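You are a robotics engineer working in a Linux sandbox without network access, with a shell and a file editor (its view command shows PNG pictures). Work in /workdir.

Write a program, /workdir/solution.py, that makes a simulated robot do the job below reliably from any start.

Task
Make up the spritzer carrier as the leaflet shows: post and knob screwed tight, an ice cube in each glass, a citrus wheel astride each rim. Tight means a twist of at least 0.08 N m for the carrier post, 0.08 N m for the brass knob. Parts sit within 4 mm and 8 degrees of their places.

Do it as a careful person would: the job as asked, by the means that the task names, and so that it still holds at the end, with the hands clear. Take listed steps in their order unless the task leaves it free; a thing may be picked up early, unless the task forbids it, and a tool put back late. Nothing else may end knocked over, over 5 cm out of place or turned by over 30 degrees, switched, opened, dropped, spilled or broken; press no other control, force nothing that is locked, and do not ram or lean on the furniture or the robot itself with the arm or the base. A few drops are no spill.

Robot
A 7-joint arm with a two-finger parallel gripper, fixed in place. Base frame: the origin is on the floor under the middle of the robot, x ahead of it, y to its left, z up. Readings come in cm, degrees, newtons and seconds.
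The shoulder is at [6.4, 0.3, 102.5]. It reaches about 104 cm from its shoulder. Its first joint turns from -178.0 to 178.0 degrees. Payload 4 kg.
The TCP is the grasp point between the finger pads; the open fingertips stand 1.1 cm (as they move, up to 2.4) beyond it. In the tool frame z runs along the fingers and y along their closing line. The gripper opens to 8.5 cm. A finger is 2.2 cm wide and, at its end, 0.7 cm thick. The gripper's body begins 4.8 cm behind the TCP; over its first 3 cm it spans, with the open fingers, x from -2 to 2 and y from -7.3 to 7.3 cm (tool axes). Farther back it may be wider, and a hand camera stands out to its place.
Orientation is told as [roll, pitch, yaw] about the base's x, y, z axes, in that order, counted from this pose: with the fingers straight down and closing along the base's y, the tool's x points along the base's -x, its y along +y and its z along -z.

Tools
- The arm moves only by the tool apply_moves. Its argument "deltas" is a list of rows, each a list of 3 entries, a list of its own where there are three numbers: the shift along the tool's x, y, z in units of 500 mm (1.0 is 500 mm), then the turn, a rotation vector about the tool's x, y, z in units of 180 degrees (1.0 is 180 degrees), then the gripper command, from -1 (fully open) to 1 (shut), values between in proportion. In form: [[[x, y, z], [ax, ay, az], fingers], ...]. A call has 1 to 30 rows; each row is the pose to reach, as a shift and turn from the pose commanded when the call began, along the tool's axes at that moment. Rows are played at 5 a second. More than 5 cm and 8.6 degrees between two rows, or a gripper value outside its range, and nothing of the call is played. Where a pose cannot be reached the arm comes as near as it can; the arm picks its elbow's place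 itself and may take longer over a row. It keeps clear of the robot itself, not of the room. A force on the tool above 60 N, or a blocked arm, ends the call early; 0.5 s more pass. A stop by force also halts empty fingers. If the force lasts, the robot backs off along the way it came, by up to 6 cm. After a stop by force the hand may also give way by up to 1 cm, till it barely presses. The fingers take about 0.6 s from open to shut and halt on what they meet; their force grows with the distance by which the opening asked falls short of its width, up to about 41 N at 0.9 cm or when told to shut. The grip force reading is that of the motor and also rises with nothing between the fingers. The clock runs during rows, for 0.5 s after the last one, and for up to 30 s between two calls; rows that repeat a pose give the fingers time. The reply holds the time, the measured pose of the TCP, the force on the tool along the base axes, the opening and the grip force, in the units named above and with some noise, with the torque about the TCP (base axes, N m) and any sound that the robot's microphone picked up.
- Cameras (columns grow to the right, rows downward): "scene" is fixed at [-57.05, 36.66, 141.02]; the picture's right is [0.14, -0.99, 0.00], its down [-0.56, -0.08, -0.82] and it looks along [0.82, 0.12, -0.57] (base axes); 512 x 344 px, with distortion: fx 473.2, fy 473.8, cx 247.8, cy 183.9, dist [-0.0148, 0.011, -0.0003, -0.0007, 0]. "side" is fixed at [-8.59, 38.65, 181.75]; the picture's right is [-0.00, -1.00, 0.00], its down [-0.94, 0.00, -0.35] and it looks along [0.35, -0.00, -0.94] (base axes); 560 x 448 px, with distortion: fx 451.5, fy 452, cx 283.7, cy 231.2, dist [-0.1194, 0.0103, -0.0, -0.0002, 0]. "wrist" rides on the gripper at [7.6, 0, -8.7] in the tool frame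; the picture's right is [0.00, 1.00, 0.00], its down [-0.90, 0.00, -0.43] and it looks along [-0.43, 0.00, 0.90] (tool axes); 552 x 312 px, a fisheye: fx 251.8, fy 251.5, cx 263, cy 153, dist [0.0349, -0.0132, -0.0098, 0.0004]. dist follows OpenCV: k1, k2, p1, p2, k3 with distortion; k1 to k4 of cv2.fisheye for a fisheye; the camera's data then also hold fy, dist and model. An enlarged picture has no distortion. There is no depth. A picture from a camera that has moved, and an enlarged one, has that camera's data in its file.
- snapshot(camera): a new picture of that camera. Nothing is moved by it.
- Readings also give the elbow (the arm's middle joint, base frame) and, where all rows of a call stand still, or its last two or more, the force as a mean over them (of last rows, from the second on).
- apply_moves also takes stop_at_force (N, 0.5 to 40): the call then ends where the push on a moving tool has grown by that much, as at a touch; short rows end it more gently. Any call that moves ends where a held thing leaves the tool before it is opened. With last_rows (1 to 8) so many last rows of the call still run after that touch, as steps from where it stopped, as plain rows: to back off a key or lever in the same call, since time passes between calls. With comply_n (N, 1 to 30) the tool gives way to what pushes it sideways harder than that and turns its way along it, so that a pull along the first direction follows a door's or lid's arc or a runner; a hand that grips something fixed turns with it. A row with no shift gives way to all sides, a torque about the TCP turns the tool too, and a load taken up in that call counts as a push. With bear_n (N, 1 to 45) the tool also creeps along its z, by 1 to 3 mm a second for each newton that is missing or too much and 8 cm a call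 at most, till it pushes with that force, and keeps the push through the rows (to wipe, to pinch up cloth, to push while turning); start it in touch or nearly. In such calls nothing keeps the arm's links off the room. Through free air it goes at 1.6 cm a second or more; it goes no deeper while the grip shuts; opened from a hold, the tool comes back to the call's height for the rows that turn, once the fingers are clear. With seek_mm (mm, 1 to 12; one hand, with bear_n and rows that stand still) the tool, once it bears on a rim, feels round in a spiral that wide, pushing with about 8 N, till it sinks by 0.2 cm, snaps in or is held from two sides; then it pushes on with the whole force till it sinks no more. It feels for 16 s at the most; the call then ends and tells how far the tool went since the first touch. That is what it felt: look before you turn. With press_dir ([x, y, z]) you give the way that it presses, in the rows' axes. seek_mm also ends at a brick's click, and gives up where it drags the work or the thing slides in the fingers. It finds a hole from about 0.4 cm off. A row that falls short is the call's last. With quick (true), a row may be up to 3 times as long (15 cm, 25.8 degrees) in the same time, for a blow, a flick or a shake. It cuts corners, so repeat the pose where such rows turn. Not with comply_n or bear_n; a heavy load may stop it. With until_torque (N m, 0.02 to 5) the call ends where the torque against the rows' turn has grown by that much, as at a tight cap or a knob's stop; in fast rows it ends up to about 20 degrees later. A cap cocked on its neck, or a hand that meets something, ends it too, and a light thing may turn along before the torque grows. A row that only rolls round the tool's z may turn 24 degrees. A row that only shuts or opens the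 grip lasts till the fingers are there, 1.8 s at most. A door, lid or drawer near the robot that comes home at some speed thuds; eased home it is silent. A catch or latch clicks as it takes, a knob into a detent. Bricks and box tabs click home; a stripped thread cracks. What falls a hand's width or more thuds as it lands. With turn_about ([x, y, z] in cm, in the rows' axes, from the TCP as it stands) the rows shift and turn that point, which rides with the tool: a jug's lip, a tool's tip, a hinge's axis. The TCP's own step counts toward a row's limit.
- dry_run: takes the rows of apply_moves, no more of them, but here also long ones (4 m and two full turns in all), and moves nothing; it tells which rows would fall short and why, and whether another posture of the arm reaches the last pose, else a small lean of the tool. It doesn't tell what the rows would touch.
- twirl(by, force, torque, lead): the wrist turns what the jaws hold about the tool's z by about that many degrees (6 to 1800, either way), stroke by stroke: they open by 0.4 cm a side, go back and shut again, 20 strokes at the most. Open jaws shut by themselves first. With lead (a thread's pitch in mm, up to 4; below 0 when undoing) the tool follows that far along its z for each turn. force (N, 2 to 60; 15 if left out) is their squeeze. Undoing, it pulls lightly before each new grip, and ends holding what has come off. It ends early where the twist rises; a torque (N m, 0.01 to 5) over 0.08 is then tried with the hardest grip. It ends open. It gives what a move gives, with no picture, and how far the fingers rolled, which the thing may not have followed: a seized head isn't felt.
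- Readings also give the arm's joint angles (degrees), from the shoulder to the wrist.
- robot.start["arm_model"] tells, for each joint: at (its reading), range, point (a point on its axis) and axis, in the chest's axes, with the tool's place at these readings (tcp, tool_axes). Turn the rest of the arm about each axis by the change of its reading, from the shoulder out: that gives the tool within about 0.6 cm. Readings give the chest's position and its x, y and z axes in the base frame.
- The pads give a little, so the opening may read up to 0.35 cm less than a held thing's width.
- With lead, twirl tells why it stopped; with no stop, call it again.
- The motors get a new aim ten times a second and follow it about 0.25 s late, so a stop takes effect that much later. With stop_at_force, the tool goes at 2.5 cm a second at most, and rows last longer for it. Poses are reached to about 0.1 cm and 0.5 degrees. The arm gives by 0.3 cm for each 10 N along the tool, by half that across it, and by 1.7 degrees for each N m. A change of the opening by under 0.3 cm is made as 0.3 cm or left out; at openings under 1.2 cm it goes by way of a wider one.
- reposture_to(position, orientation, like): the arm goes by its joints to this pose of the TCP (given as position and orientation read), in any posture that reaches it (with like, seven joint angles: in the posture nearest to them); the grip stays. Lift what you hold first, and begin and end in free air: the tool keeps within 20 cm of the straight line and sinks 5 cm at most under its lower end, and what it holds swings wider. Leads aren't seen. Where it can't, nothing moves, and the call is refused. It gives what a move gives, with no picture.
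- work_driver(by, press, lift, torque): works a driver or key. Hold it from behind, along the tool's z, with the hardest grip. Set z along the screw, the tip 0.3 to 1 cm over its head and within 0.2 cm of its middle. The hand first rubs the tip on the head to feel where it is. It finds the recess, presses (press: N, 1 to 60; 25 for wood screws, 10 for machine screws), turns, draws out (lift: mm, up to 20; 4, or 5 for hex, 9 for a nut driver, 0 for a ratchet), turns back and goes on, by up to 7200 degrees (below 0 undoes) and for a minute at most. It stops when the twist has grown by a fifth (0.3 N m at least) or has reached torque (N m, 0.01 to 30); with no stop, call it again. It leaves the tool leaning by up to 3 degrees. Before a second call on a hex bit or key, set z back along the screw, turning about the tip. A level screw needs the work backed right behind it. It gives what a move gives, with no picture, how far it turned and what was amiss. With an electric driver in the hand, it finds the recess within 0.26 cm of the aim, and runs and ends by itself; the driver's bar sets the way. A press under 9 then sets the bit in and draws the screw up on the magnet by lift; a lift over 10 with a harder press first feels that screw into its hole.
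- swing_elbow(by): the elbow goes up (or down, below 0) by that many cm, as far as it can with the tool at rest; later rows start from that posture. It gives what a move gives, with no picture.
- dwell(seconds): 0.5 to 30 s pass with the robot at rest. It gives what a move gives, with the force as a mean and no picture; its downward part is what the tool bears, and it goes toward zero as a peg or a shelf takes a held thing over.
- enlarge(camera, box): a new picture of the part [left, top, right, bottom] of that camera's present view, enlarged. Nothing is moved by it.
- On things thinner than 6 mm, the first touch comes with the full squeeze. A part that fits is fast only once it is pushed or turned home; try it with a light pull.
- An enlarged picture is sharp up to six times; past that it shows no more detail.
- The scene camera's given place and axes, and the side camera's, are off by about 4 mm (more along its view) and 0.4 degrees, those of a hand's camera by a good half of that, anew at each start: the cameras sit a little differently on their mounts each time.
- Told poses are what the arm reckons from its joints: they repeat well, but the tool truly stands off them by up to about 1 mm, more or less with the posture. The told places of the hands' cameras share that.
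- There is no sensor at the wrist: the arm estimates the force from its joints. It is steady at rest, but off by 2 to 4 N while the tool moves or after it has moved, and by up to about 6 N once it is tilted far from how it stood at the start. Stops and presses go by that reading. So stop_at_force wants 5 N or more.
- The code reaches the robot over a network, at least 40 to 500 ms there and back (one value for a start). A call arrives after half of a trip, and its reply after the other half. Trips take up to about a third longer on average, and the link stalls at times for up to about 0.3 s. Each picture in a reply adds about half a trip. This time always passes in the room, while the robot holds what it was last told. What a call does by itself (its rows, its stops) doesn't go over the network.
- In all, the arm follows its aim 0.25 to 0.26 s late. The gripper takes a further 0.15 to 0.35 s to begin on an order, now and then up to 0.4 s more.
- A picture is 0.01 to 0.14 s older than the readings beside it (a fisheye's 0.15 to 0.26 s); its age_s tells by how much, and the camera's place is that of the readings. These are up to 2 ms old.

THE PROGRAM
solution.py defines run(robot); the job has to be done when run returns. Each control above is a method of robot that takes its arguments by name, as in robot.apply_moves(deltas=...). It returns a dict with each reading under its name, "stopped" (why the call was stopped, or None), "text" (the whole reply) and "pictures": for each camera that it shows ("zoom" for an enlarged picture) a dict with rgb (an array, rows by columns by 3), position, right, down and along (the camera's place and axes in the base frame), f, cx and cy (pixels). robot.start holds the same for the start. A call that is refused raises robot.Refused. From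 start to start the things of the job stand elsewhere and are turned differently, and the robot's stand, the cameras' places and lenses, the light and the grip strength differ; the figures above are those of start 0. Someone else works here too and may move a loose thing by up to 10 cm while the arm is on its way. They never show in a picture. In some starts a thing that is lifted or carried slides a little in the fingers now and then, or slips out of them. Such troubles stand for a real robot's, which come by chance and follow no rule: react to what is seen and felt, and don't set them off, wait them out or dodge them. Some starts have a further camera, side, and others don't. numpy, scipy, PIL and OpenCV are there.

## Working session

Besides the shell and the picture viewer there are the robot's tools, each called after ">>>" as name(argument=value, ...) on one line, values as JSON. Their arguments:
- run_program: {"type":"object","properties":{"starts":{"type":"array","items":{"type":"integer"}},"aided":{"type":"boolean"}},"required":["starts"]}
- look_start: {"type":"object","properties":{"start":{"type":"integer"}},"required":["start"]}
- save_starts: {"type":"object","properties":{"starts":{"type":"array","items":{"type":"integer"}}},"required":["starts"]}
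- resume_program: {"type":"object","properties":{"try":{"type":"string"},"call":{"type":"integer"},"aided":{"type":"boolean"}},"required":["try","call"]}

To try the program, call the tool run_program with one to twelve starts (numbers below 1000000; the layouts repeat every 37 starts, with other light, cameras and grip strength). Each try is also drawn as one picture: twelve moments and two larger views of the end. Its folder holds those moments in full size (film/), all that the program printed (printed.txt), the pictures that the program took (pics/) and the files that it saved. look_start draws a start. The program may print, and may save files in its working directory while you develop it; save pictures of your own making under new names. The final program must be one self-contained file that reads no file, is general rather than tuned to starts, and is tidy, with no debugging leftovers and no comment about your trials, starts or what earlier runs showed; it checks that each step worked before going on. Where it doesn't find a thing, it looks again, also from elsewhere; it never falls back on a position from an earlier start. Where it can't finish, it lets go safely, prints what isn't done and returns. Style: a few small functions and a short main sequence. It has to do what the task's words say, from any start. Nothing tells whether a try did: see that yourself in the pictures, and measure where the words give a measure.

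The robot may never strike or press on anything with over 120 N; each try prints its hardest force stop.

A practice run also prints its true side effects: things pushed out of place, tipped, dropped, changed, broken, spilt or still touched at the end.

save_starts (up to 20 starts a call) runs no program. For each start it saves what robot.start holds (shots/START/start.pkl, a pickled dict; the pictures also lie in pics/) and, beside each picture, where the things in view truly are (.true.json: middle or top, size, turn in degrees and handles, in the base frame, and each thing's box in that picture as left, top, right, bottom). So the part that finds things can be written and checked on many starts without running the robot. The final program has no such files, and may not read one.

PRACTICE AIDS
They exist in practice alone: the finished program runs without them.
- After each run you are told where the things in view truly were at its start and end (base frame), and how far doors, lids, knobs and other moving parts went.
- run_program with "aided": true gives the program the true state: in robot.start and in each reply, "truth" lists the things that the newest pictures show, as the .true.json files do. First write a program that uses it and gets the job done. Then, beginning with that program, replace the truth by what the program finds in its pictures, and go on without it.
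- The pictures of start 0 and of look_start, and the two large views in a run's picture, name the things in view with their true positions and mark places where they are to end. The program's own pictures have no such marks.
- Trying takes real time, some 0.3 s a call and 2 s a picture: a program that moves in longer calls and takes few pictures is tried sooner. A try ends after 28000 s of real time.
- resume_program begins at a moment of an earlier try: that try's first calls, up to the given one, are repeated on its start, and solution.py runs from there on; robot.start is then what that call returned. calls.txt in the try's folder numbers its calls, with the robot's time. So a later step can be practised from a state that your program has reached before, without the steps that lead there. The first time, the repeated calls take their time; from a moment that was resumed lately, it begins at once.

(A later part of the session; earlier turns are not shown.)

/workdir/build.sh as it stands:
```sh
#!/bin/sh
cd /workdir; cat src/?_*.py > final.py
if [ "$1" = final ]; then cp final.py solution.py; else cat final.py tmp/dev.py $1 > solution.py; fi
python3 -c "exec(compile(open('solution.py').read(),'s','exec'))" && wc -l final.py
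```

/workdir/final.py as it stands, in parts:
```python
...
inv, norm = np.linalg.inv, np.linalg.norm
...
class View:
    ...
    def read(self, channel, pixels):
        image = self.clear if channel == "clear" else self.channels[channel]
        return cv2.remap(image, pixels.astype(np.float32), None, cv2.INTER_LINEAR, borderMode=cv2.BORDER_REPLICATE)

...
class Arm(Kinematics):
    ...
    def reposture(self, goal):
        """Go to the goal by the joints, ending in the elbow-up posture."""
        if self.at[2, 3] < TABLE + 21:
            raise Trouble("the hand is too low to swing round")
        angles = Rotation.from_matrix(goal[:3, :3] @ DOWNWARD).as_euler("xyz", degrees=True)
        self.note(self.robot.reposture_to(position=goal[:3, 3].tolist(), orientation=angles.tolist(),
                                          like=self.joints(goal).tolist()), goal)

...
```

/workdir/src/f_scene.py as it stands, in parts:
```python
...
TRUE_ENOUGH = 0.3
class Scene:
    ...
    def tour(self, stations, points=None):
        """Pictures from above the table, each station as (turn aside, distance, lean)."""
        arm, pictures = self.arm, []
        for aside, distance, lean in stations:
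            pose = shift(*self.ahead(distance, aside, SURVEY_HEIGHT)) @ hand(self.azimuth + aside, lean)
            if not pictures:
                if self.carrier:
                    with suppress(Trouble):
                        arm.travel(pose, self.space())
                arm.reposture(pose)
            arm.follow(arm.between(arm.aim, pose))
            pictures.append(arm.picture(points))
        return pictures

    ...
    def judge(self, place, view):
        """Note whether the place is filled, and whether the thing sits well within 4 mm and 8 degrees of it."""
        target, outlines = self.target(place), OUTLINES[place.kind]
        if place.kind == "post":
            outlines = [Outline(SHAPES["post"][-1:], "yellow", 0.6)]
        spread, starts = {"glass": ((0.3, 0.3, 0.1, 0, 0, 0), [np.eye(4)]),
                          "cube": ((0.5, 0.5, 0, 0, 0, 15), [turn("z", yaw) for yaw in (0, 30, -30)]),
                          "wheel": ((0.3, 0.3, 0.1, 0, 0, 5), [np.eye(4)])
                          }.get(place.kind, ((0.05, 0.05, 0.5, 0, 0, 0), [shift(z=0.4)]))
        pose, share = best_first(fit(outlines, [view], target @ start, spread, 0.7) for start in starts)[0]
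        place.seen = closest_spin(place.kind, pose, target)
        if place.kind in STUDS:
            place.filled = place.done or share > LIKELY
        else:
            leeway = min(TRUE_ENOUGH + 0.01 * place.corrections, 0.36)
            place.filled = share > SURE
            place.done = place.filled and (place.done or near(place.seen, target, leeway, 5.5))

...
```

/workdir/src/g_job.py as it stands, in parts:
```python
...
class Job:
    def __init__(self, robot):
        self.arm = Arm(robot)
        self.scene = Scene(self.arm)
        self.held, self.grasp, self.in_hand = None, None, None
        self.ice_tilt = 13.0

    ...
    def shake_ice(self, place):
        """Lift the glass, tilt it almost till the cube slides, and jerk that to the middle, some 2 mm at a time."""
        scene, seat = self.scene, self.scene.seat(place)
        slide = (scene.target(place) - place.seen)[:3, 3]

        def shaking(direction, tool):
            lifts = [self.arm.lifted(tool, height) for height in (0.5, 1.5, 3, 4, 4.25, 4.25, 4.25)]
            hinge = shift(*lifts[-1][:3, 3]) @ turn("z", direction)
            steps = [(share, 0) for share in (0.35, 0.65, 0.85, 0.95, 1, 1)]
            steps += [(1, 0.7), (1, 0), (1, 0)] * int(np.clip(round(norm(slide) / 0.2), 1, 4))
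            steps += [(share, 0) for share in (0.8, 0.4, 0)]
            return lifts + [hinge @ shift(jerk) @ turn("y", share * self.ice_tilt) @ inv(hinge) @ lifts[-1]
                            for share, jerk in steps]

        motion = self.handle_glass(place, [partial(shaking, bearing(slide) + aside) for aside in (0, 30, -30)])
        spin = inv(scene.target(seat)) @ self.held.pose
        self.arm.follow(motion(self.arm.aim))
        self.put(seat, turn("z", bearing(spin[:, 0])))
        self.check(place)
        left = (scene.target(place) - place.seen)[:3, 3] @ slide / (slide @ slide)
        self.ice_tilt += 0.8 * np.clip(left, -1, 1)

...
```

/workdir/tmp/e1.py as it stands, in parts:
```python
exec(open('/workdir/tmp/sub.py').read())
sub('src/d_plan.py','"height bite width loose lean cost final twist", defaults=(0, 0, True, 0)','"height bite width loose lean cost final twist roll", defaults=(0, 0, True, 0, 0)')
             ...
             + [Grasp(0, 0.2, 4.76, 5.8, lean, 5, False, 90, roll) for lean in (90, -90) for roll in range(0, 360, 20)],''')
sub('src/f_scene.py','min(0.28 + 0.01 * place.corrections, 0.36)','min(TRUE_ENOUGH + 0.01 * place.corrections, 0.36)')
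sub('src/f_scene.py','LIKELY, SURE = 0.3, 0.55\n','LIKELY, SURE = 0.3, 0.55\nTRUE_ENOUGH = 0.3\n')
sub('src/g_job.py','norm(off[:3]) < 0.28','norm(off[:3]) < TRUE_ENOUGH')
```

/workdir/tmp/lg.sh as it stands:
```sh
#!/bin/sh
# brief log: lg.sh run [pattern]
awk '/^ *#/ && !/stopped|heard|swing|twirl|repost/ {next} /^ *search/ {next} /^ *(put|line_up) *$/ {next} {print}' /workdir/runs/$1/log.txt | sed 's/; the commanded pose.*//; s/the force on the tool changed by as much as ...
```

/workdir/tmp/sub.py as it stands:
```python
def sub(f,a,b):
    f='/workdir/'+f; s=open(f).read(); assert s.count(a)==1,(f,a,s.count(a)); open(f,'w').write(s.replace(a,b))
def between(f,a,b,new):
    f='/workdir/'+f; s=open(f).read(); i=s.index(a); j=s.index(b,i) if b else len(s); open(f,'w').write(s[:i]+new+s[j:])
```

```bash
cd /workdir && tmp/lg.sh 056_start134 200 | head -90; cat src/c_vision.py
```

```text
survey 
 #1 repostu t 7.3 r1 [31.1, 33.7, 109.99] F [-1.6, 3.0, -0.9] gap 8.51 0.0 q52,14,-1,79,0,85,0 
-> survey mount [-0.01 -0.12 0.62 -0.12 0.13 0.11] carrier (46.39 46.48 74.00|135.1 t0.0) post(33.90 60.16 75.52|-153.7 t91.1) cube(52.57 26.57 74.50|45.1 t0.0) cube(56.62 22.16 74.50|48.4 t0.0) cube(
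fill ==== post (46.39 46.48 76.80|135.1 t0.0)
 close_on post (33.90 60.16 75.52|-153.7 t91.1) cost 2.3 (6.5, 0.5, 1.76, 2.8600000000000003, -60, 0, True, 0, 0)
 -> sight 0.97 [ 27.58 57.04 75.41] 
 -> track_carrier q0.97 (46.39 46.48 74.00|135.1 t0.0)
 -> measure_held q0.76,0.77,0.51,0.40 [ 46.43 46.45 88.43] vs plan [-0.03 -0.01 -0.03 -0.13 -0.46 0.22] 
 #36 apply_m 9 t 91.3 r62 [45.06, 47.39, 84.64] F [0.3, -1.6, 0.9] gap 1.79 21.6 q75,68,2,56,52,86,52 ['stopped in row 9: touch
 -> lower 0.42
 -> track_carrier q0.81,0.94 (46.42 46.50 74.00|135.1 t0.0)
 -> judge post True False q0.77 off [ 0.01 0. 0.24 0. 0. -0. ] 
 screw 
 #46 twirl t 164.0 r89 [46.34, 46.53, 88.66] F [0.0, 0.2, -0.4] gap 3.87 0.0 q55,49,16,59,-13,72,-92 ['fingers rolled: 720.0', 'strokes: 5']
 #48 twirl t 202.9 r104 [46.35, 46.49, 88.63] F [-1.9, 3.8, -0.8] gap 3.87 0.1 q50,49,3,59,-2,71,-48 ['fingers rolled: 350.0', 'strokes: 4', 'stopped: the twist at the wrist rose to the torque asked f
 -> track_carrier q0.95 (46.38 46.52 74.00|135.1 t0.0)
 -> judge post True True q0.77 off [ 0.01 0.01 -0.08 0. 0. 0. ] 
fill ==== knob (46.38 46.52 89.30|135.1 t0.0)
 close_on knob (23.16 64.36 74.00|0.0 t0.0) cost 1.2 (2.2, 1.2, 3.74, 5.6, 0, 0, True, 0, 0)
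 -> sight 0.88 [ 23.15 64.3 76.04] 
 -> track_carrier q0.98 (46.38 46.52 74.00|135.1 t0.0)
 -> measure_held q0.86,0.86,0.85,0.09 [ 46.26 46.52 95.78] vs plan [ 0.03 0.02 0.04 0.1 0.49 0.1 ] 
 -> lower 0.78
 -> track_carrier q0.86,0.92 (46.36 46.47 74.00|135.1 t0.0)
 -> judge knob True False q0.94 off [-0.02 0. 0.71 0. 0. -0. ] 
 screw 
 #72 twirl t 323.1 r148 [46.37, 46.44, 92.65] F [-1.2, -0.5, -2.1] gap 5.57 0.0 q54,47,13,56,-11,77,-93 ['fingers rolled: 720.0', 'strokes: 5']
 #74 twirl t 381.1 r170 [46.37, 46.44, 92.59] F [-0.5, 1.8, -0.4] gap 5.57 0.0 q54,48,12,55,-9,78,-94 ['fingers rolled: 720.0', 'strokes: 5']
 #76 twirl t 434.5 r191 [46.39, 46.43, 92.44] F [-3.3, -0.8, -0.9] gap 5.6 0.0 q49,47,1,55,0,76,-47 ['fingers rolled: 521.0', 'strokes: 5', 'stopped: the twist at the wrist rose to the torque asked fo
 -> track_carrier q0.94 (46.39 46.43 74.00|135.0 t0.0)
 -> judge knob True True q0.94 off [-0.01 0.01 0.1 0. 0. 0. ] 
fill ==== glass (46.39 54.06 75.20|135.0 t0.0)
 close_on glass (33.95 32.30 74.00|0.0 t0.0) cost 0.9 (6.7, 1.7, 5.8, 7.6, 0, 0.0, True, 0, 0)
 -> sight 0.91 [ 33.92 32.29 78.25] 
 -> track_carrier q0.85 (46.39 46.43 74.00|135.0 t0.0)
 -> measure_held q0.97,0.97,0.45,0.17 [ 46.38 54. 84.25] vs plan [ 0.01 0.02 0.25 0. 0.29 0.1 ] 
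 -> lower 0.04
 -> track_carrier q0.98 (46.38 46.49 74.00|135.0 t0.0)
 -> judge glass True True q0.85 off [ 0.01 -0.03 -0.04 0. 0. 0. ] 
fill ==== glass (54.01 46.49 75.20|135.0 t0.0)
 close_on glass (21.85 38.47 74.00|0.0 t0.0) cost 0.9 (6.7, 1.7, 5.8, 7.6, 0, 0.0, True, 0, 0)
 -> sight 0.93 [ 21.86 38.48 78.25] 
 -> track_carrier q0.97 (46.38 46.49 74.00|135.0 t0.0)
 -> measure_held q0.94,0.94,0.51,0.16 [ 53.98 46.55 84.37] vs plan [-0.03 0. 0.21 0.09 -0.38 -0.2 ] 
 -> lower -0.10
 -> track_carrier q0.96 (46.43 46.46 74.00|135.0 t0.0)
 -> judge glass True True q0.84 off [-0.04 0.01 -0.03 0. 0. -0. ] 
fill ==== glass (38.81 46.47 75.20|135.0 t0.0)
 close_on glass (15.90 44.74 74.00|0.0 t0.0) cost 0.5 (6.7, 1.7, 5.8, 7.6, 0, 0.0, True, 0, 0)
 -> sight 0.92 [ 15.86 44.73 78.25] 
 #122 apply_m 15 t 553.9 r248 [15.85, 44.76, 94.39] F [0.0, -0.1, -1.3] gap 0.0 17.5 q75,25,-2,92,1,61,-78 ['heard: thud', 'stopped in row 4: the held thing left the tool
 TROUBLE in line_up the thing has slipped from the fingers
Looking again: the thing has slipped from the fingers.
recover 
survey 
 #126 repostu t 563.1 r251 [31.12, 33.64, 110.01] F [-1.8, 2.1, -0.3] gap 8.51 0.0 q50,14,-3,79,0,86,0 
 -> track_carrier q0.99 (46.38 46.48 74.00|135.0 t0.0)
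 -> track_carrier q0.96 (46.39 46.45 74.00|135.0 t0.0)
 -> judge post True True q0.00 off [-0. 0. 0.4 0. 0. -0. ] 
 -> judge knob True True q0.94 off [-0.02 0.01 0.11 0. 0. -0. ] 
 -> judge glass False False q0.18 off [ 0.19 0.62 -0.01 0. 0. -0. ] 
 -> judge glass False False q0.20 off [-0.71 0.22 0.01 0. 0. -0. ] 
 -> judge glass True True q0.85 off [-0.03 0.01 -0.04 0. 0. -0. ] 
 -> judge glass True True q0.83 off [ 0.03 -0.05 -0.04 0. 0. -0. ] 
 find_strays glass
 #150 repostu t 611.5 r273 [31.17, 33.67, 109.93] F [-2.3, 2.2, -0.3] gap 8.51 0.1 q51,14,-2,79,0,86,0 
 #166 repostu t 635.9 r284 [31.14, 33.65, 110.02] F [-2.3, -0.1, -0.5] gap 8.51 0.1 q52,14,0,79,0,85,0 
 #182 repostu t 660.2 r294 [31.15, 33.68, 109.97] F [-0.9, 1.0, -1.4] gap 8.51 0.1 q52,14,0,79,0,85,0 
Looking again: it found no way there; nothing moved.
recover 
survey 
 #201 repostu t 692.8 r305 [31.09, 33.62, 110.07] F [-1.3, -0.7, 2.4] gap 8.51 0.0 q54,14,1,79,0,86,0 
 -> track_carrier q0.24,0.17,0.24,0.99 (46.39 46.47 74.00|135.1 t0.0)
 -> track_carrier q0.95 (46.40 46.45 74.00|135.0 t0.0)
 -> judge post True True q0.00 off [ 0. 0. 0.35 0. 0. 0. ] 
 -> judge knob True True q0.94 off [-0.01 0.02 0.07 0. 0. 0. ] 
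 -> judge glass False False q0.19 off [-0.39 -0.47 -0.01 0. 0. 0. ] 
 -> judge glass False False q0.18 off [-0.71 0.22 0.01 0. 0. 0. ] 
 -> judge glass True True q0.84 off [-0.04 -0. -0.04 0. 0. 0. ] 
 -> judge glass True True q0.84 off [-0.01 -0.04 -0.05 0. 0. 0. ] 
 find_strays glass
 #225 repostu t 740.6 r324 [31.17, 33.62, 109.97] F [-1.4, 0.9, -0.1] gap 8.51 0.1 q50,14,-3,79,0,85,0 
Looking again: it found no way there; nothing moved.
recover 
survey 
 #244 repostu t 772.6 r335 [31.15, 33.69, 110.01] F [-2.4, 0.1, 1.0] gap 8.51 0.2 q53,14,1,79,0,85,0 
 -> track_carrier q0.19,0.25,0.20,0.99 (46.39 46.48 74.00|135.0 t0.0)
 -> track_carrier q0.95 (46.39 46.46 74.00|135.0 t0.0)
 -> judge post True True q0.00 off [-0. 0.01 0.27 0. 0. -0. ] 
 -> judge knob True True q0.94 off [-0.01 0.01 0.04 0. 0. -0. ] 


# ---------------------------------------------------------------- vision
# A thing is known by outlines: parts whose picture stands out in a colour channel by some contrast.

Outline = namedtuple("Outline", "parts channel contrast")
# A look is a thing in one resting pose. It is sought by its signs in a plan at some height and at
# these yaws; then its outlines are fitted with some play.
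Look = namedtuple("Look", "outlines signs rest height blur yaws play")
FLAT, ROUND = (1, 1, 0, 0, 0, 10), (1, 1, 0, 0, 0, 0)
# Shares of an outline that has to meet edges in the pictures.
LIKELY, FAIR, SURE = 0.3, 0.45, 0.55
OUTLINES = {
    "carrier": [Outline(SHAPES["carrier"], "warm", 0.5),
                Outline([rings((2.98, DECK), at=at) for at in POCKETS], "dark", 0.25)],
    "post": [Outline(SHAPES["post"], "warm", 0.5)],
    "knob": [Outline(SHAPES["knob"], "yellow", 0.9)],
    "glass": [Outline([rings((2.9, GLASS_HEIGHT))], "dark", 0.3), Outline([rings((2.62, GLASS_HEIGHT))], "light", 0.3)],
    "cube": [Outline(SHAPES["cube"], "cool", 0.1)],
    "wheel": [Outline(SHAPES["wheel"], "yellow", 0.8)],
    "leaflet": [Outline(SHAPES["leaflet"][:1], "light", 0.4)],
}
MARKS = {"post": [Outline([rings((1.5, 0), (1.5, 1.5))], "yellow", 0.7)],
         "cube": [Outline([rings((0.8, 1.4))], "berry", 0.15)]}


def look_of(kind, rest, height, blur, yaws=(0,), play=FLAT):
    return Look(OUTLINES[kind], OUTLINES[kind] + MARKS.get(kind, []), rest, height, blur, yaws, play)


def lying_glass(tilt, yaws):
    """A glass on its side, or with one end up on something, shows only faint edges."""
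    rest = shift(z=2.9 * np.sin(np.radians(tilt)) + 4.25 * np.cos(np.radians(tilt))) @ turn("y", tilt)
    return Look([Outline(SHAPES["glass"], "dark", 0.1)], [Outline(SHAPES["glass"], "edges", 0.01)],
                rest @ shift(z=-4.25), rest[2, 3], 1.0, yaws, (1, 1, 0.3, 0, 5, 10))


# Things as they are laid out.
LOOKS = {
    "carrier": look_of("carrier", shift(), DECK, 1.5, range(0, 90, 6)),
    "post": look_of("post", shift(-6.75, 0, 1.5) @ turn("y", 91), 1.5, 0.8, range(0, 360, 8), (1, 1, 0.1, 0, 1.5, 10)),
    "knob": look_of("knob", shift(), 2.2, 0.8, play=ROUND),
    "glass": look_of("glass", shift(), GLASS_HEIGHT, 0.35, play=ROUND),
    "cube": look_of("cube", shift(z=0.5), 1.9, 0.7, range(0, 90, 15)),
    "wheel": look_of("wheel", shift(z=2.95), 3.6, 0.8, range(0, 180, 15)),
    "leaflet": look_of("leaflet", shift(), 0.0, 1.5),
}
# Things on the bare table, as they are set down there and as they may lie after a fall.
ON_TABLE = {
    "post": [LOOKS["post"]],
    "knob": [LOOKS["knob"],
             look_of("knob", shift(-1.5, 0, 1.09) @ turn("y", 66), 1.9, 0.8, range(0, 360, 15), (1, 1, 0.1, 0, 3, 20))],
    "glass": [LOOKS["glass"], lying_glass(90, range(0, 180, 10)), lying_glass(68, range(0, 360, 10))],
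    "cube": [look_of("cube", shift(), 1.4, 0.7, range(0, 90, 15))],
    "wheel": [look_of("wheel", shift(z=2.38), 3.0, 0.8, range(0, 180, 15)),
              look_of("wheel", shift(z=0.4) @ turn("x", 90), 0.8, 0.8, play=ROUND)],
}


def colour_cast(pictures):
    """The camera's tint, as log ratios of red to green and green to blue, taken from the grey table."""
    logs = np.log(np.concatenate([p["rgb"][:2 * len(p["rgb"]) // 3].reshape(-1, 3) for p in pictures]) + 4.0)
    return np.median(logs[:, :2] - logs[:, 1:], axis=0)


def camera_pose(picture):
    return np.vstack([np.c_[picture["right"], picture["down"], picture["along"], picture["position"]], [0, 0, 0, 1]])


def edges(rgb):
    light = np.log(cv2.GaussianBlur(rgb.astype(np.float32), (0, 0), 0.8) + 4).mean(axis=2)
    return np.minimum(abs(light - cv2.GaussianBlur(light, (0, 0), 2.5)), 0.05)


class View:
    """An enlarged picture from the hand's camera. The mount corrects the camera's told place, screens hide
    parts of the view, and edges that an earlier picture from the same place shows too are left out."""

    def __init__(self, picture, cast, mount, screens):
        self.told, self.mount = camera_pose(picture), mount
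        self.f, self.centre = picture["f"], np.array([picture["cx"], picture["cy"]])
        logs = np.log(cv2.GaussianBlur(picture["rgb"].astype(np.float32), (0, 0), 0.8) + 4)
        red, yellow = logs[..., 0] - logs[..., 1] - float(cast[0]), logs[..., 1] - logs[..., 2] - float(cast[1])
        light = logs.mean(axis=2)
        self.channels = {"light": light, "dark": -light, "red": red, "yellow": np.clip(yellow, 0, 1),
                         "warm": np.clip(red + np.minimum(yellow, 0.4), -0.1, 0.7),
                         "cool": np.clip(-yellow - np.minimum(red, 0), -0.1, 0.25),
                         "berry": np.clip(red - yellow, -0.05, 0.3), "edges": edges(picture["rgb"])}
        if "earlier" in picture:
            old = cv2.dilate(cv2.GaussianBlur(edges(picture["earlier"]), (0, 0), 1), np.ones((3, 3)))
            self.channels["edges"] = np.maximum(self.channels["edges"] - old, 0)
        self.clear = np.pad(np.ones(np.array(light.shape) - 2, np.float32), 1)
        for part in screens:
            corners = np.clip(self.project(part), -5e3, 5e3).astype(np.int32)
            cv2.fillConvexPoly(self.clear, cv2.convexHull(corners), 0)
        self.clear = cv2.erode(self.clear, np.ones((11, 11)))

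    def project(self, points):
        seen = apply(inv(self.told @ self.mount), points)
        return self.centre + self.f * seen[..., :2] / np.maximum(seen[..., 2:], 0.5)

    def read(self, channel, pixels):
        image = self.clear if channel == "clear" else self.channels[channel]
        return cv2.remap(image, pixels.astype(np.float32), None, cv2.INTER_LINEAR, borderMode=cv2.BORDER_REPLICATE)

    def silhouette(self, parts, pose):
        """Points of the parts that make their visible outline, and its outward normals in the picture."""
        hulls = []
        for part in parts:
            pixels = self.project(apply(pose, part)).astype(np.float32)
            order = cv2.convexHull(pixels, returnPoints=False).ravel()
            hulls.append((part[order], pixels[order]))
        points, normals = [], []
        for own, (corners, pixels) in enumerate(hulls):
            sides = np.roll(pixels, -1, axis=0) - pixels
            lengths = norm(sides, axis=1) + 1e-6
            marks = np.r_[0, np.cumsum(lengths)]
            along = np.linspace(0, marks[-1], int(np.clip(marks[-1] / 5, 8, 120)), endpoint=False)
            i = np.searchsorted(marks, along, side="right") - 1
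            share = ((along - marks[i]) / lengths[i])[:, None]
            point = corners[i] * (1 - share) + np.roll(corners, -1, axis=0)[i] * share
            pixel = self.project(apply(pose, point))
            keep = self.read("clear", pixel[None])[0] > 0.5
            for other, (_, hull) in enumerate(hulls):
                if other != own:
                    keep &= [cv2.pointPolygonTest(hull, tuple(p), True) < -1.5 for p in pixel]
            points.append(point[keep])
            normals.append((sides[i, ::-1] * [1, -1] / lengths[i, None])[keep])
        return np.vstack(points), np.vstack(normals)

    def trace(self, outline, pose, reach):
        """The picture's edges within reach of an outline, or None where too little of it is in view."""
        points, normals = self.silhouette(outline.parts, pose)
        if len(points) < 6:
            return None
        scale = self.f / max(apply(inv(self.told) @ pose, points)[:, 2].mean(), 1.0)
        width = int(np.clip(reach * scale, 2, 80))
        offsets = np.arange(-width - 3, width + 3.1, 0.5)
        pixels = self.project(apply(pose, points))
        across = pixels[:, None] + offsets[:, None] * normals[:, None]
        profile = sum(self.read(outline.channel, across + k * (normals[:, ::-1] * [1, -1])[:, None])
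                      for k in (-1.5, 0, 1.5)) / 3
        slope = -8 * ndimage.gaussian_filter1d(profile, 2.0, axis=1, order=1)[:, 5:-5] / outline.contrast
        before, peak, after = slope[:, :-2], slope[:, 1:-1], slope[:, 2:]
        merit = (peak >= before) * (peak > after) * peak * (1 - 0.3 * (offsets[6:-6] / width) ** 2)
        best = np.arange(len(merit)), merit.argmax(axis=1)
        place = offsets[6 + best[1]] + 0.25 * ((before - after) / np.minimum(before - 2 * peak + after, -1e-6))[best]
        is_edge = merit[best] > 0.25
        return Trace(self, points, normals, pixels + (place * is_edge)[:, None] * normals, is_edge, scale)


class Trace(namedtuple("Trace", "view points normals pixels is_edge scale")):
    def misses(self, pose):
        """How far the outline at this pose lies from the edges, in units of what they can tell."""
        apart = ((self.view.project(apply(pose, self.points)) - self.pixels) * self.normals).sum(axis=1)
        return np.where(self.is_edge, apart / (0.7 + 0.03 * self.scale), 100.0)


def settle(misses, start, spread, slack):
    """Robust least squares; spread tells how far each unknown is expected to stray from zero."""
    x, stiffness = start.copy(), 1 / np.maximum(spread, 1e-6) ** 2
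    for _ in range(4):
        r = misses(x)
        slopes = np.stack([(misses(x + 1e-3 * e) - r) / 1e-3 if s else 0 * r
                           for e, s in zip(np.eye(len(x)), spread)], axis=1)
        weights = 0.2 / (1 + (r / slack) ** 2) ** 2
        x -= np.linalg.solve(slopes.T * weights @ slopes + np.diag(stiffness), slopes.T @ (weights * r) + stiffness * x)
    return x


def fit(outlines, views, pose, spread, reach, pivot=None):
    """Move the pose about the pivot till the outlines lie on the pictures' edges. Twelve spreads instead
    of six fit the camera's mount too. Returns the pose and the share of the outline that met an edge."""
    pivot = pose if pivot is None else pivot
    spread, mount = np.array(spread, float), views[0].mount

    def placed(x):
        if len(x) > 6:
            for view in views:
                view.mount = mount @ nudge(x[6:])
        return pivot @ nudge(x[:6]) @ inv(pivot) @ pose

    def misses(x):
        where = placed(x)
        return np.concatenate([trace.misses(where) for trace in traces])

    x = np.zeros(len(spread))
    for stride in np.geomspace(reach, 0.12, 4):
        traces = [t for view in views for o in outlines if (t := view.trace(o, placed(x), stride))]
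        if not traces:
            return pose, 0.0
        x = settle(misses, x, spread, 1 + 10 * stride)
    hits = abs(misses(x)) < 2
    return placed(x), hits.sum() / (len(hits) + 5)


def best_first(found):
    """Finds, each with the share of its outline that was seen, in the order of that share."""
    return sorted(found, key=lambda find: -find[1])


def seen_from_above(views, channel, grid):
    """The views' mean picture on a level grid of points, and where any of them shows it."""
    total, count = 0.0, 0.0
    for view in views:
        pixels = view.project(grid)
        clear = view.read("clear", pixels)
        total, count = total + clear * view.read(channel, pixels), count + clear
    seen = count > 0.5
    nearest = ndimage.distance_transform_edt(~seen, return_distances=False, return_indices=True)
    return (total / np.maximum(count, 0.5))[tuple(nearest)], seen


def stencil(outline, pose, blur, step):
    """A filter that gives 1 where the outline's plan stands out by its contrast."""
    plans = [apply(pose, part)[:, :2] for part in outline.parts]
    grid = level_grid((0, 0), max(abs(plan).max() for plan in plans) + 3 * blur, 1.0, step)
    image = np.clip(0.5 - np.min([outside(plan, grid) for plan in plans], axis=0) / step, 0, 1).astype(np.float32)
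    edge = image - cv2.GaussianBlur(image, (0, 0), blur / step)
    return edge / (edge * image).sum() / outline.contrast


def level_grid(centre, radius, height, step):
    steps = step * np.arange(-int(radius / step), int(radius / step) + 1)
    x, y = np.meshgrid(centre[0] + steps, centre[1] + steps)
    return np.dstack([x, y, np.full_like(x, height)])


def search(look, views, centre, radius, count):
    """Up to count fitted poses of a thing within a radius, as (pose, share of its outline seen), best first."""
    step = min(look.blur / 2, 0.5)
    size = max(norm(apply(look.rest, part)[:, :2], axis=1).max() for o in look.outlines for part in o.parts)
    grid = level_grid(centre, radius + size, TABLE + look.height, step)
    plans = [seen_from_above(views, outline.channel, grid) for outline in look.signs]
    scores = np.array([np.min([cv2.filter2D(plan, -1, stencil(o, turn("z", yaw) @ look.rest, look.blur, step))
                               for o, (plan, _) in zip(look.signs, plans)], axis=0) for yaw in look.yaws])
    score = scores.max(axis=0) * plans[0][1] * (norm(grid[..., :2] - centre[:2], axis=2) <= radius)
    found = []
    while len(found) < count and score.max() > 0.15:
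        cell = np.unravel_index(score.argmax(), score.shape)
        frame = shift(*grid[cell][:2], TABLE) @ turn("z", look.yaws[scores[:, cell[0], cell[1]].argmax()])
        found.append(fit(look.outlines, views, frame @ look.rest, look.play, look.blur, frame))
        score[norm(grid - grid[cell], axis=2) < max(2.5, size / 2)] = 0
    return best_first(found)


def find_slot(views, pose):
    """The wheel's pose, rolled till its slot lies on the dullest spoke of the face in view."""
    angles, total = np.arange(0, 360, 2), 0.0
    spokes = np.array([apply(turn("y", angle), [(0, 0, -r) for r in (0.8, 1.1, 1.4, 1.7)]) for angle in angles])
    for view in views:
        camera = apply(inv(pose), view.told[:3, 3])
        pixels = view.project(apply(pose, spokes + [0, 0.39 * np.sign(camera[1]), 0]))
        weight = view.read("clear", pixels).min() * (camera[1] / norm(camera)) ** 2
        total = total + weight * (view.read("light", pixels) + view.read("yellow", pixels)).mean(axis=1)
    return pose @ turn("y", angles[ndimage.gaussian_filter1d(total, 4, mode="wrap").argmin()])


def find_foot(views, pose):
    """The lying glass's pose, end for end if the thick foot, which bends the light more, is at its other end."""
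    poses = pose, pose @ shift(z=GLASS_HEIGHT) @ turn("y", 180)
    band = np.array([box((0,), np.linspace(-2.4, 2.4, 25), np.linspace(0.4, 1.4, 11))])
    return max(poses, key=lambda pose: seen_from_above(views, "edges", apply(pose, band))[0].mean())
```

View /workdir/runs/056_start134/film.png

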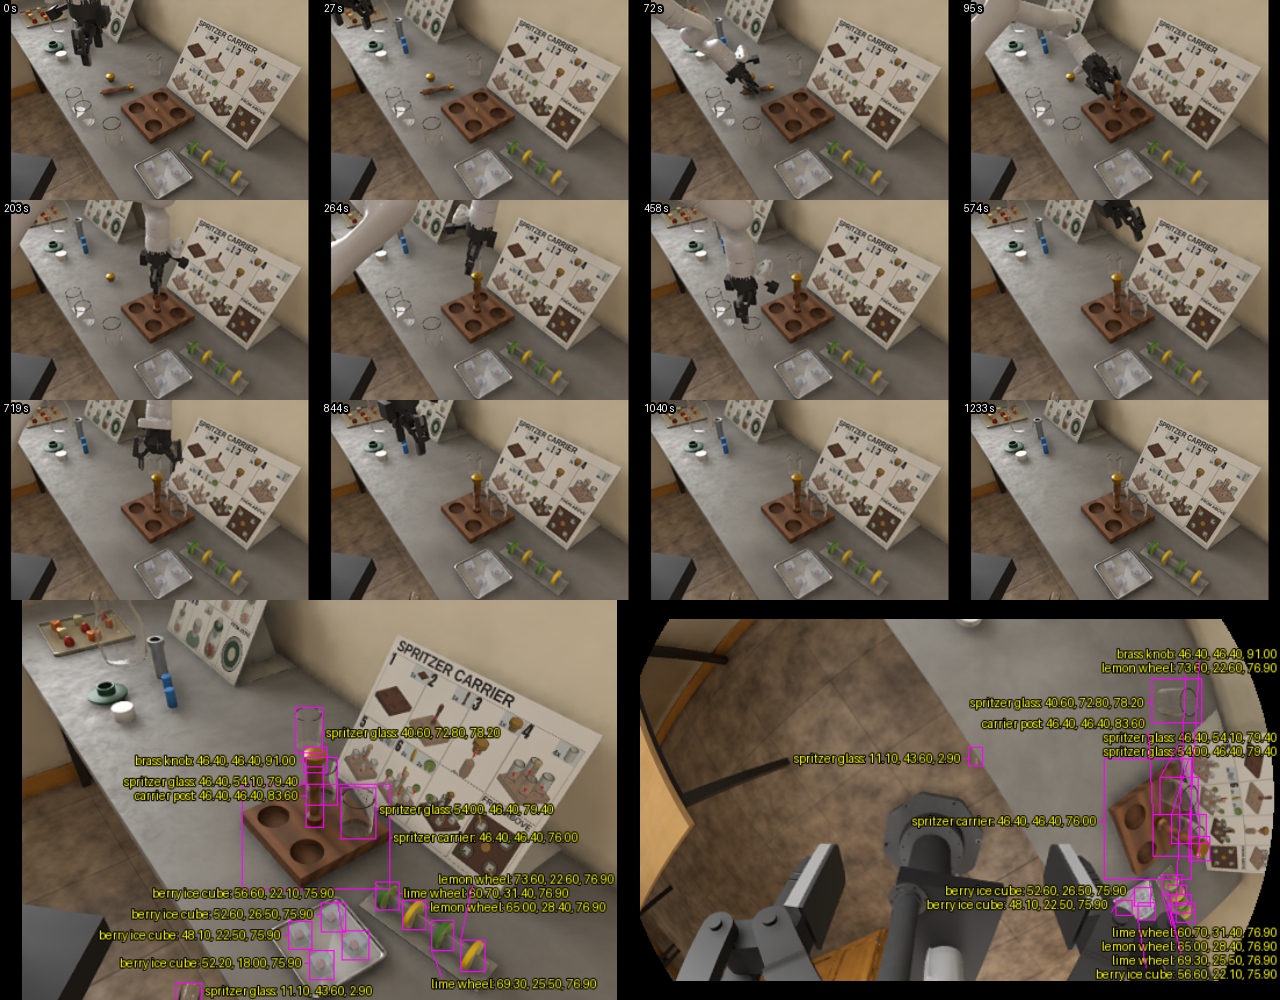

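```bash
cd /workdir && python3 - <<'E'
exec(open('tmp/sub.py').read())
sub('src/f_scene.py','''                arm.reposture(pose)
''','''                with suppress(arm.robot.Refused):
                    arm.reposture(pose)
''')
sub('src/g_job.py','self.ice_tilt = 13.0','self.ice_tilt = 12.0')
sub('src/g_job.py','steps += [(1, 0.7), (1, 0), (1, 0)] * int(np.clip(round(norm(slide) / 0.2), 1, 4))','steps += [(1, 1.0), (1, 0), (1, 0)] * int(np.clip(round(norm(slide) / 0.13), 2, 6))')
sub('src/g_job.py','self.ice_tilt += 0.8 * np.clip(left, -1, 1)','self.ice_tilt += 0.4 * np.clip(left, -1, 1)')
sub('src/g_job.py','and jerk that to the middle, some 2 mm at a time.','and jerk that to the middle, a little at a time.')
sub('src/f_scene.py','leeway = min(TRUE_ENOUGH + 0.01 * place.corrections, 0.36)','leeway = min(TRUE_ENOUGH + 0.005 * place.corrections, 0.34)')
E
./build.sh; cat tmp/x.py; tmp/lg.sh 058_start130 200 | grep -E "judge|X|exp" | head -60
```

```text
1489 final.py

def resumed(robot):
    S={'arm_model': {'at': [16.67, 25.13, 34.32, 79.65, -14.05, 79.5, -162.37], 'range': [[-175.0, 175.0], [-126.0, 126.0], [-175.0, 175.0], [2.0, 145.0], [-175.0, 175.0], [-117.0, 117.0], [-175.0, 175.0]], 'point': [[6.0, 0.0, -12.84], [6.15, -0.51, 0.0], [14.89, 1.44, 19.05], [23.61, 4.6, 37.94], [43.3, -1.02, 33.99], [53.23, -4.17, 32.06], [53.23, -4.16, 15.31]], 'axis': [[0.0, 0.0, 1.0], [-0.2869, 0.958, 0.0], [-0.4068, -0.1218, -0.9054], [0.2521, 0.9376, -0.2394], [-0.9369, 0.2984, 0.1823], [0.3034, 0.9529, -0.0008], [0.0003, 0.0007, 1.0]], 'slides': [False, False, False, False, False, False, False], 'tcp': [53.23, -4.17, 1.11], 'tool_axes': [[-1.0, 0.0006, 0.0003], [0.0006, 1.0, -0.0007], [-0.0003, -0.0007, -1.0]]}, 'chest position': [0.0, -0.01, 102.48], 'pictures': {'wrist':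 {'position': [23.02, 34.31, 110.63], 'right': [-0.0001, 1.0, 0.0005], 'down': [0.9027, -0.0001, 0.4302], 'along': [0.4302, 0.0004, -0.9027], 'f': 251.8, 'cx': 263.0, 'cy': 153.0, 'fy': 251.5, 'dist': [0.0349, -0.0132, -0.0098, 0.0004], 'model': 'fisheye', 'age_s': 0.178}, 'scene': {'position': [58.76, -63.28, 159.28], 'right': [0.9958, 0.0917, 0.0], 'down': [0.0552, -0.5992, -0.7987], 'along': [-0.0732, 0.7954, -0.6017], 'f': 481.0, 'cx': 247.8, 'cy': 183.9, 'fy': 481.6, 'dist': [-0.0148, 0.011, -0.0003, -0.0007, 0], 'model': 'radial', 'age_s': 0.044}}}; S["pictures"]["wrist"]["rgb"]=np.zeros((312,552,3))
    robot.start=dict(S,**{k:v for k,v in robot.start.items() if k!='pictures'})
    job=Job(robot); sc=job.scene; job.arm.camera=np.array([[-0.0002879121160696261, -0.9028792695784349, -0.4298584378545211, 7.582229375074025], [1.0000560471832944, -0.00031106665424221236, 0.00037017531331331847, -0.007691488820874781], [-0.0003994981072871965, -0.4298248338603162, 0.9028516192462126, -8.693246720573626], [0.0, 0.0, 0.0, 1.0]])
    sc.mount,sc.cast=np.array([[0.999999403054569, 0.0007323029574166859, -0.0008109395070344381, 0.0605405971252275], [-0.0007282560554183561, 0.9999873370904157, 0.004979488120010454, -0.10846544624531566], [0.0008145757320574791, -0.004978894575921197, 0.9999872734566069, 0.22581274535610213], [0.0, 0.0, 0.0, 1.0]]),np.array([0.10064352577968716, 0.13633644355213104]); sc.carrier=Thing('carrier',np.array([[0.9182957185104448, -0.3958951545111229, 0.0, 43.98054474599348], [0.39589515451112334, 0.918295718510445, 0.0, 41.11244020426327], [0.0, 0.0, 1.0, 74.0], [0.0, 0.0, 0.0, 1.0]]))
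    sc.leaflet=Thing('leaflet',shift(56.970000,55.750000,74)@turn('z',-45.100000))
    for p,f in zip(sc.places,[True, True, np.True_, np.True_, False, np.True_, False, False, np.True_, False, False, np.True_, False, False]):
        p.filled=f; p.done=f and p.kind in STUDS
        if f: sc.begun.add(p.kind)
    return job
def _run(robot):
    job=resumed(robot); sc=job.scene; arm=job.arm; arm.gap=0
    arm.follow([arm.lifted(arm.aim,h) for h in (1,3,5,8,11,14,17,20)]); arm.move(shift(-10,-10,0)@arm.aim); top=arm.aim
    def off():
        T=robot.enlarge(camera='wrist',box=[230,120,300,190])['truth']
        g=min((t for t in T if 'glass' in t['name']),key=lambda t:-t['centre'][2]); c=min((t for t in T if 'cube' in t['name']),key=lambda t:-t['centre'][2])
        return np.array(c['centre'][:2])-g['centre'][:2]
    C=[(12.5,.7,6),(12,.7,8),(12,1.0,5),(11,1.0,8),(11,1.3,5),(13,.7,3)]; res={c:[] for c in C}
    for k in range(14):
      for c in C:
        base=top@turn('z',np.random.uniform(-25,25)); arm.move(base); base=arm.aim
        def go(d,tilt,jerk,n):
            hinge=shift(*base[:3,3])@turn('z',d)
            steps=[(s,0) for s in (.35,.65,.85,.95,1,1)]+[(1,jerk),(1,0),(1,0)]*n+[(s,0) for s in (.8,.4,0)]
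            arm.follow([hinge@shift(j)@turn('y',s*tilt)@inv(hinge)@base for s,j in steps])
        go(np.random.uniform(0,360),16.5,.7,1); o=off(); d=bearing(-o)
        go(d,*c); o2=off(); res[c].append((o2-o)@heading(d)[:2]); P('SH',c,'%.2f %.2f %.2f'%(norm(o),res[c][-1],norm(o2)))
    for c in C: P('RES',c,np.sort(res[c]))
```

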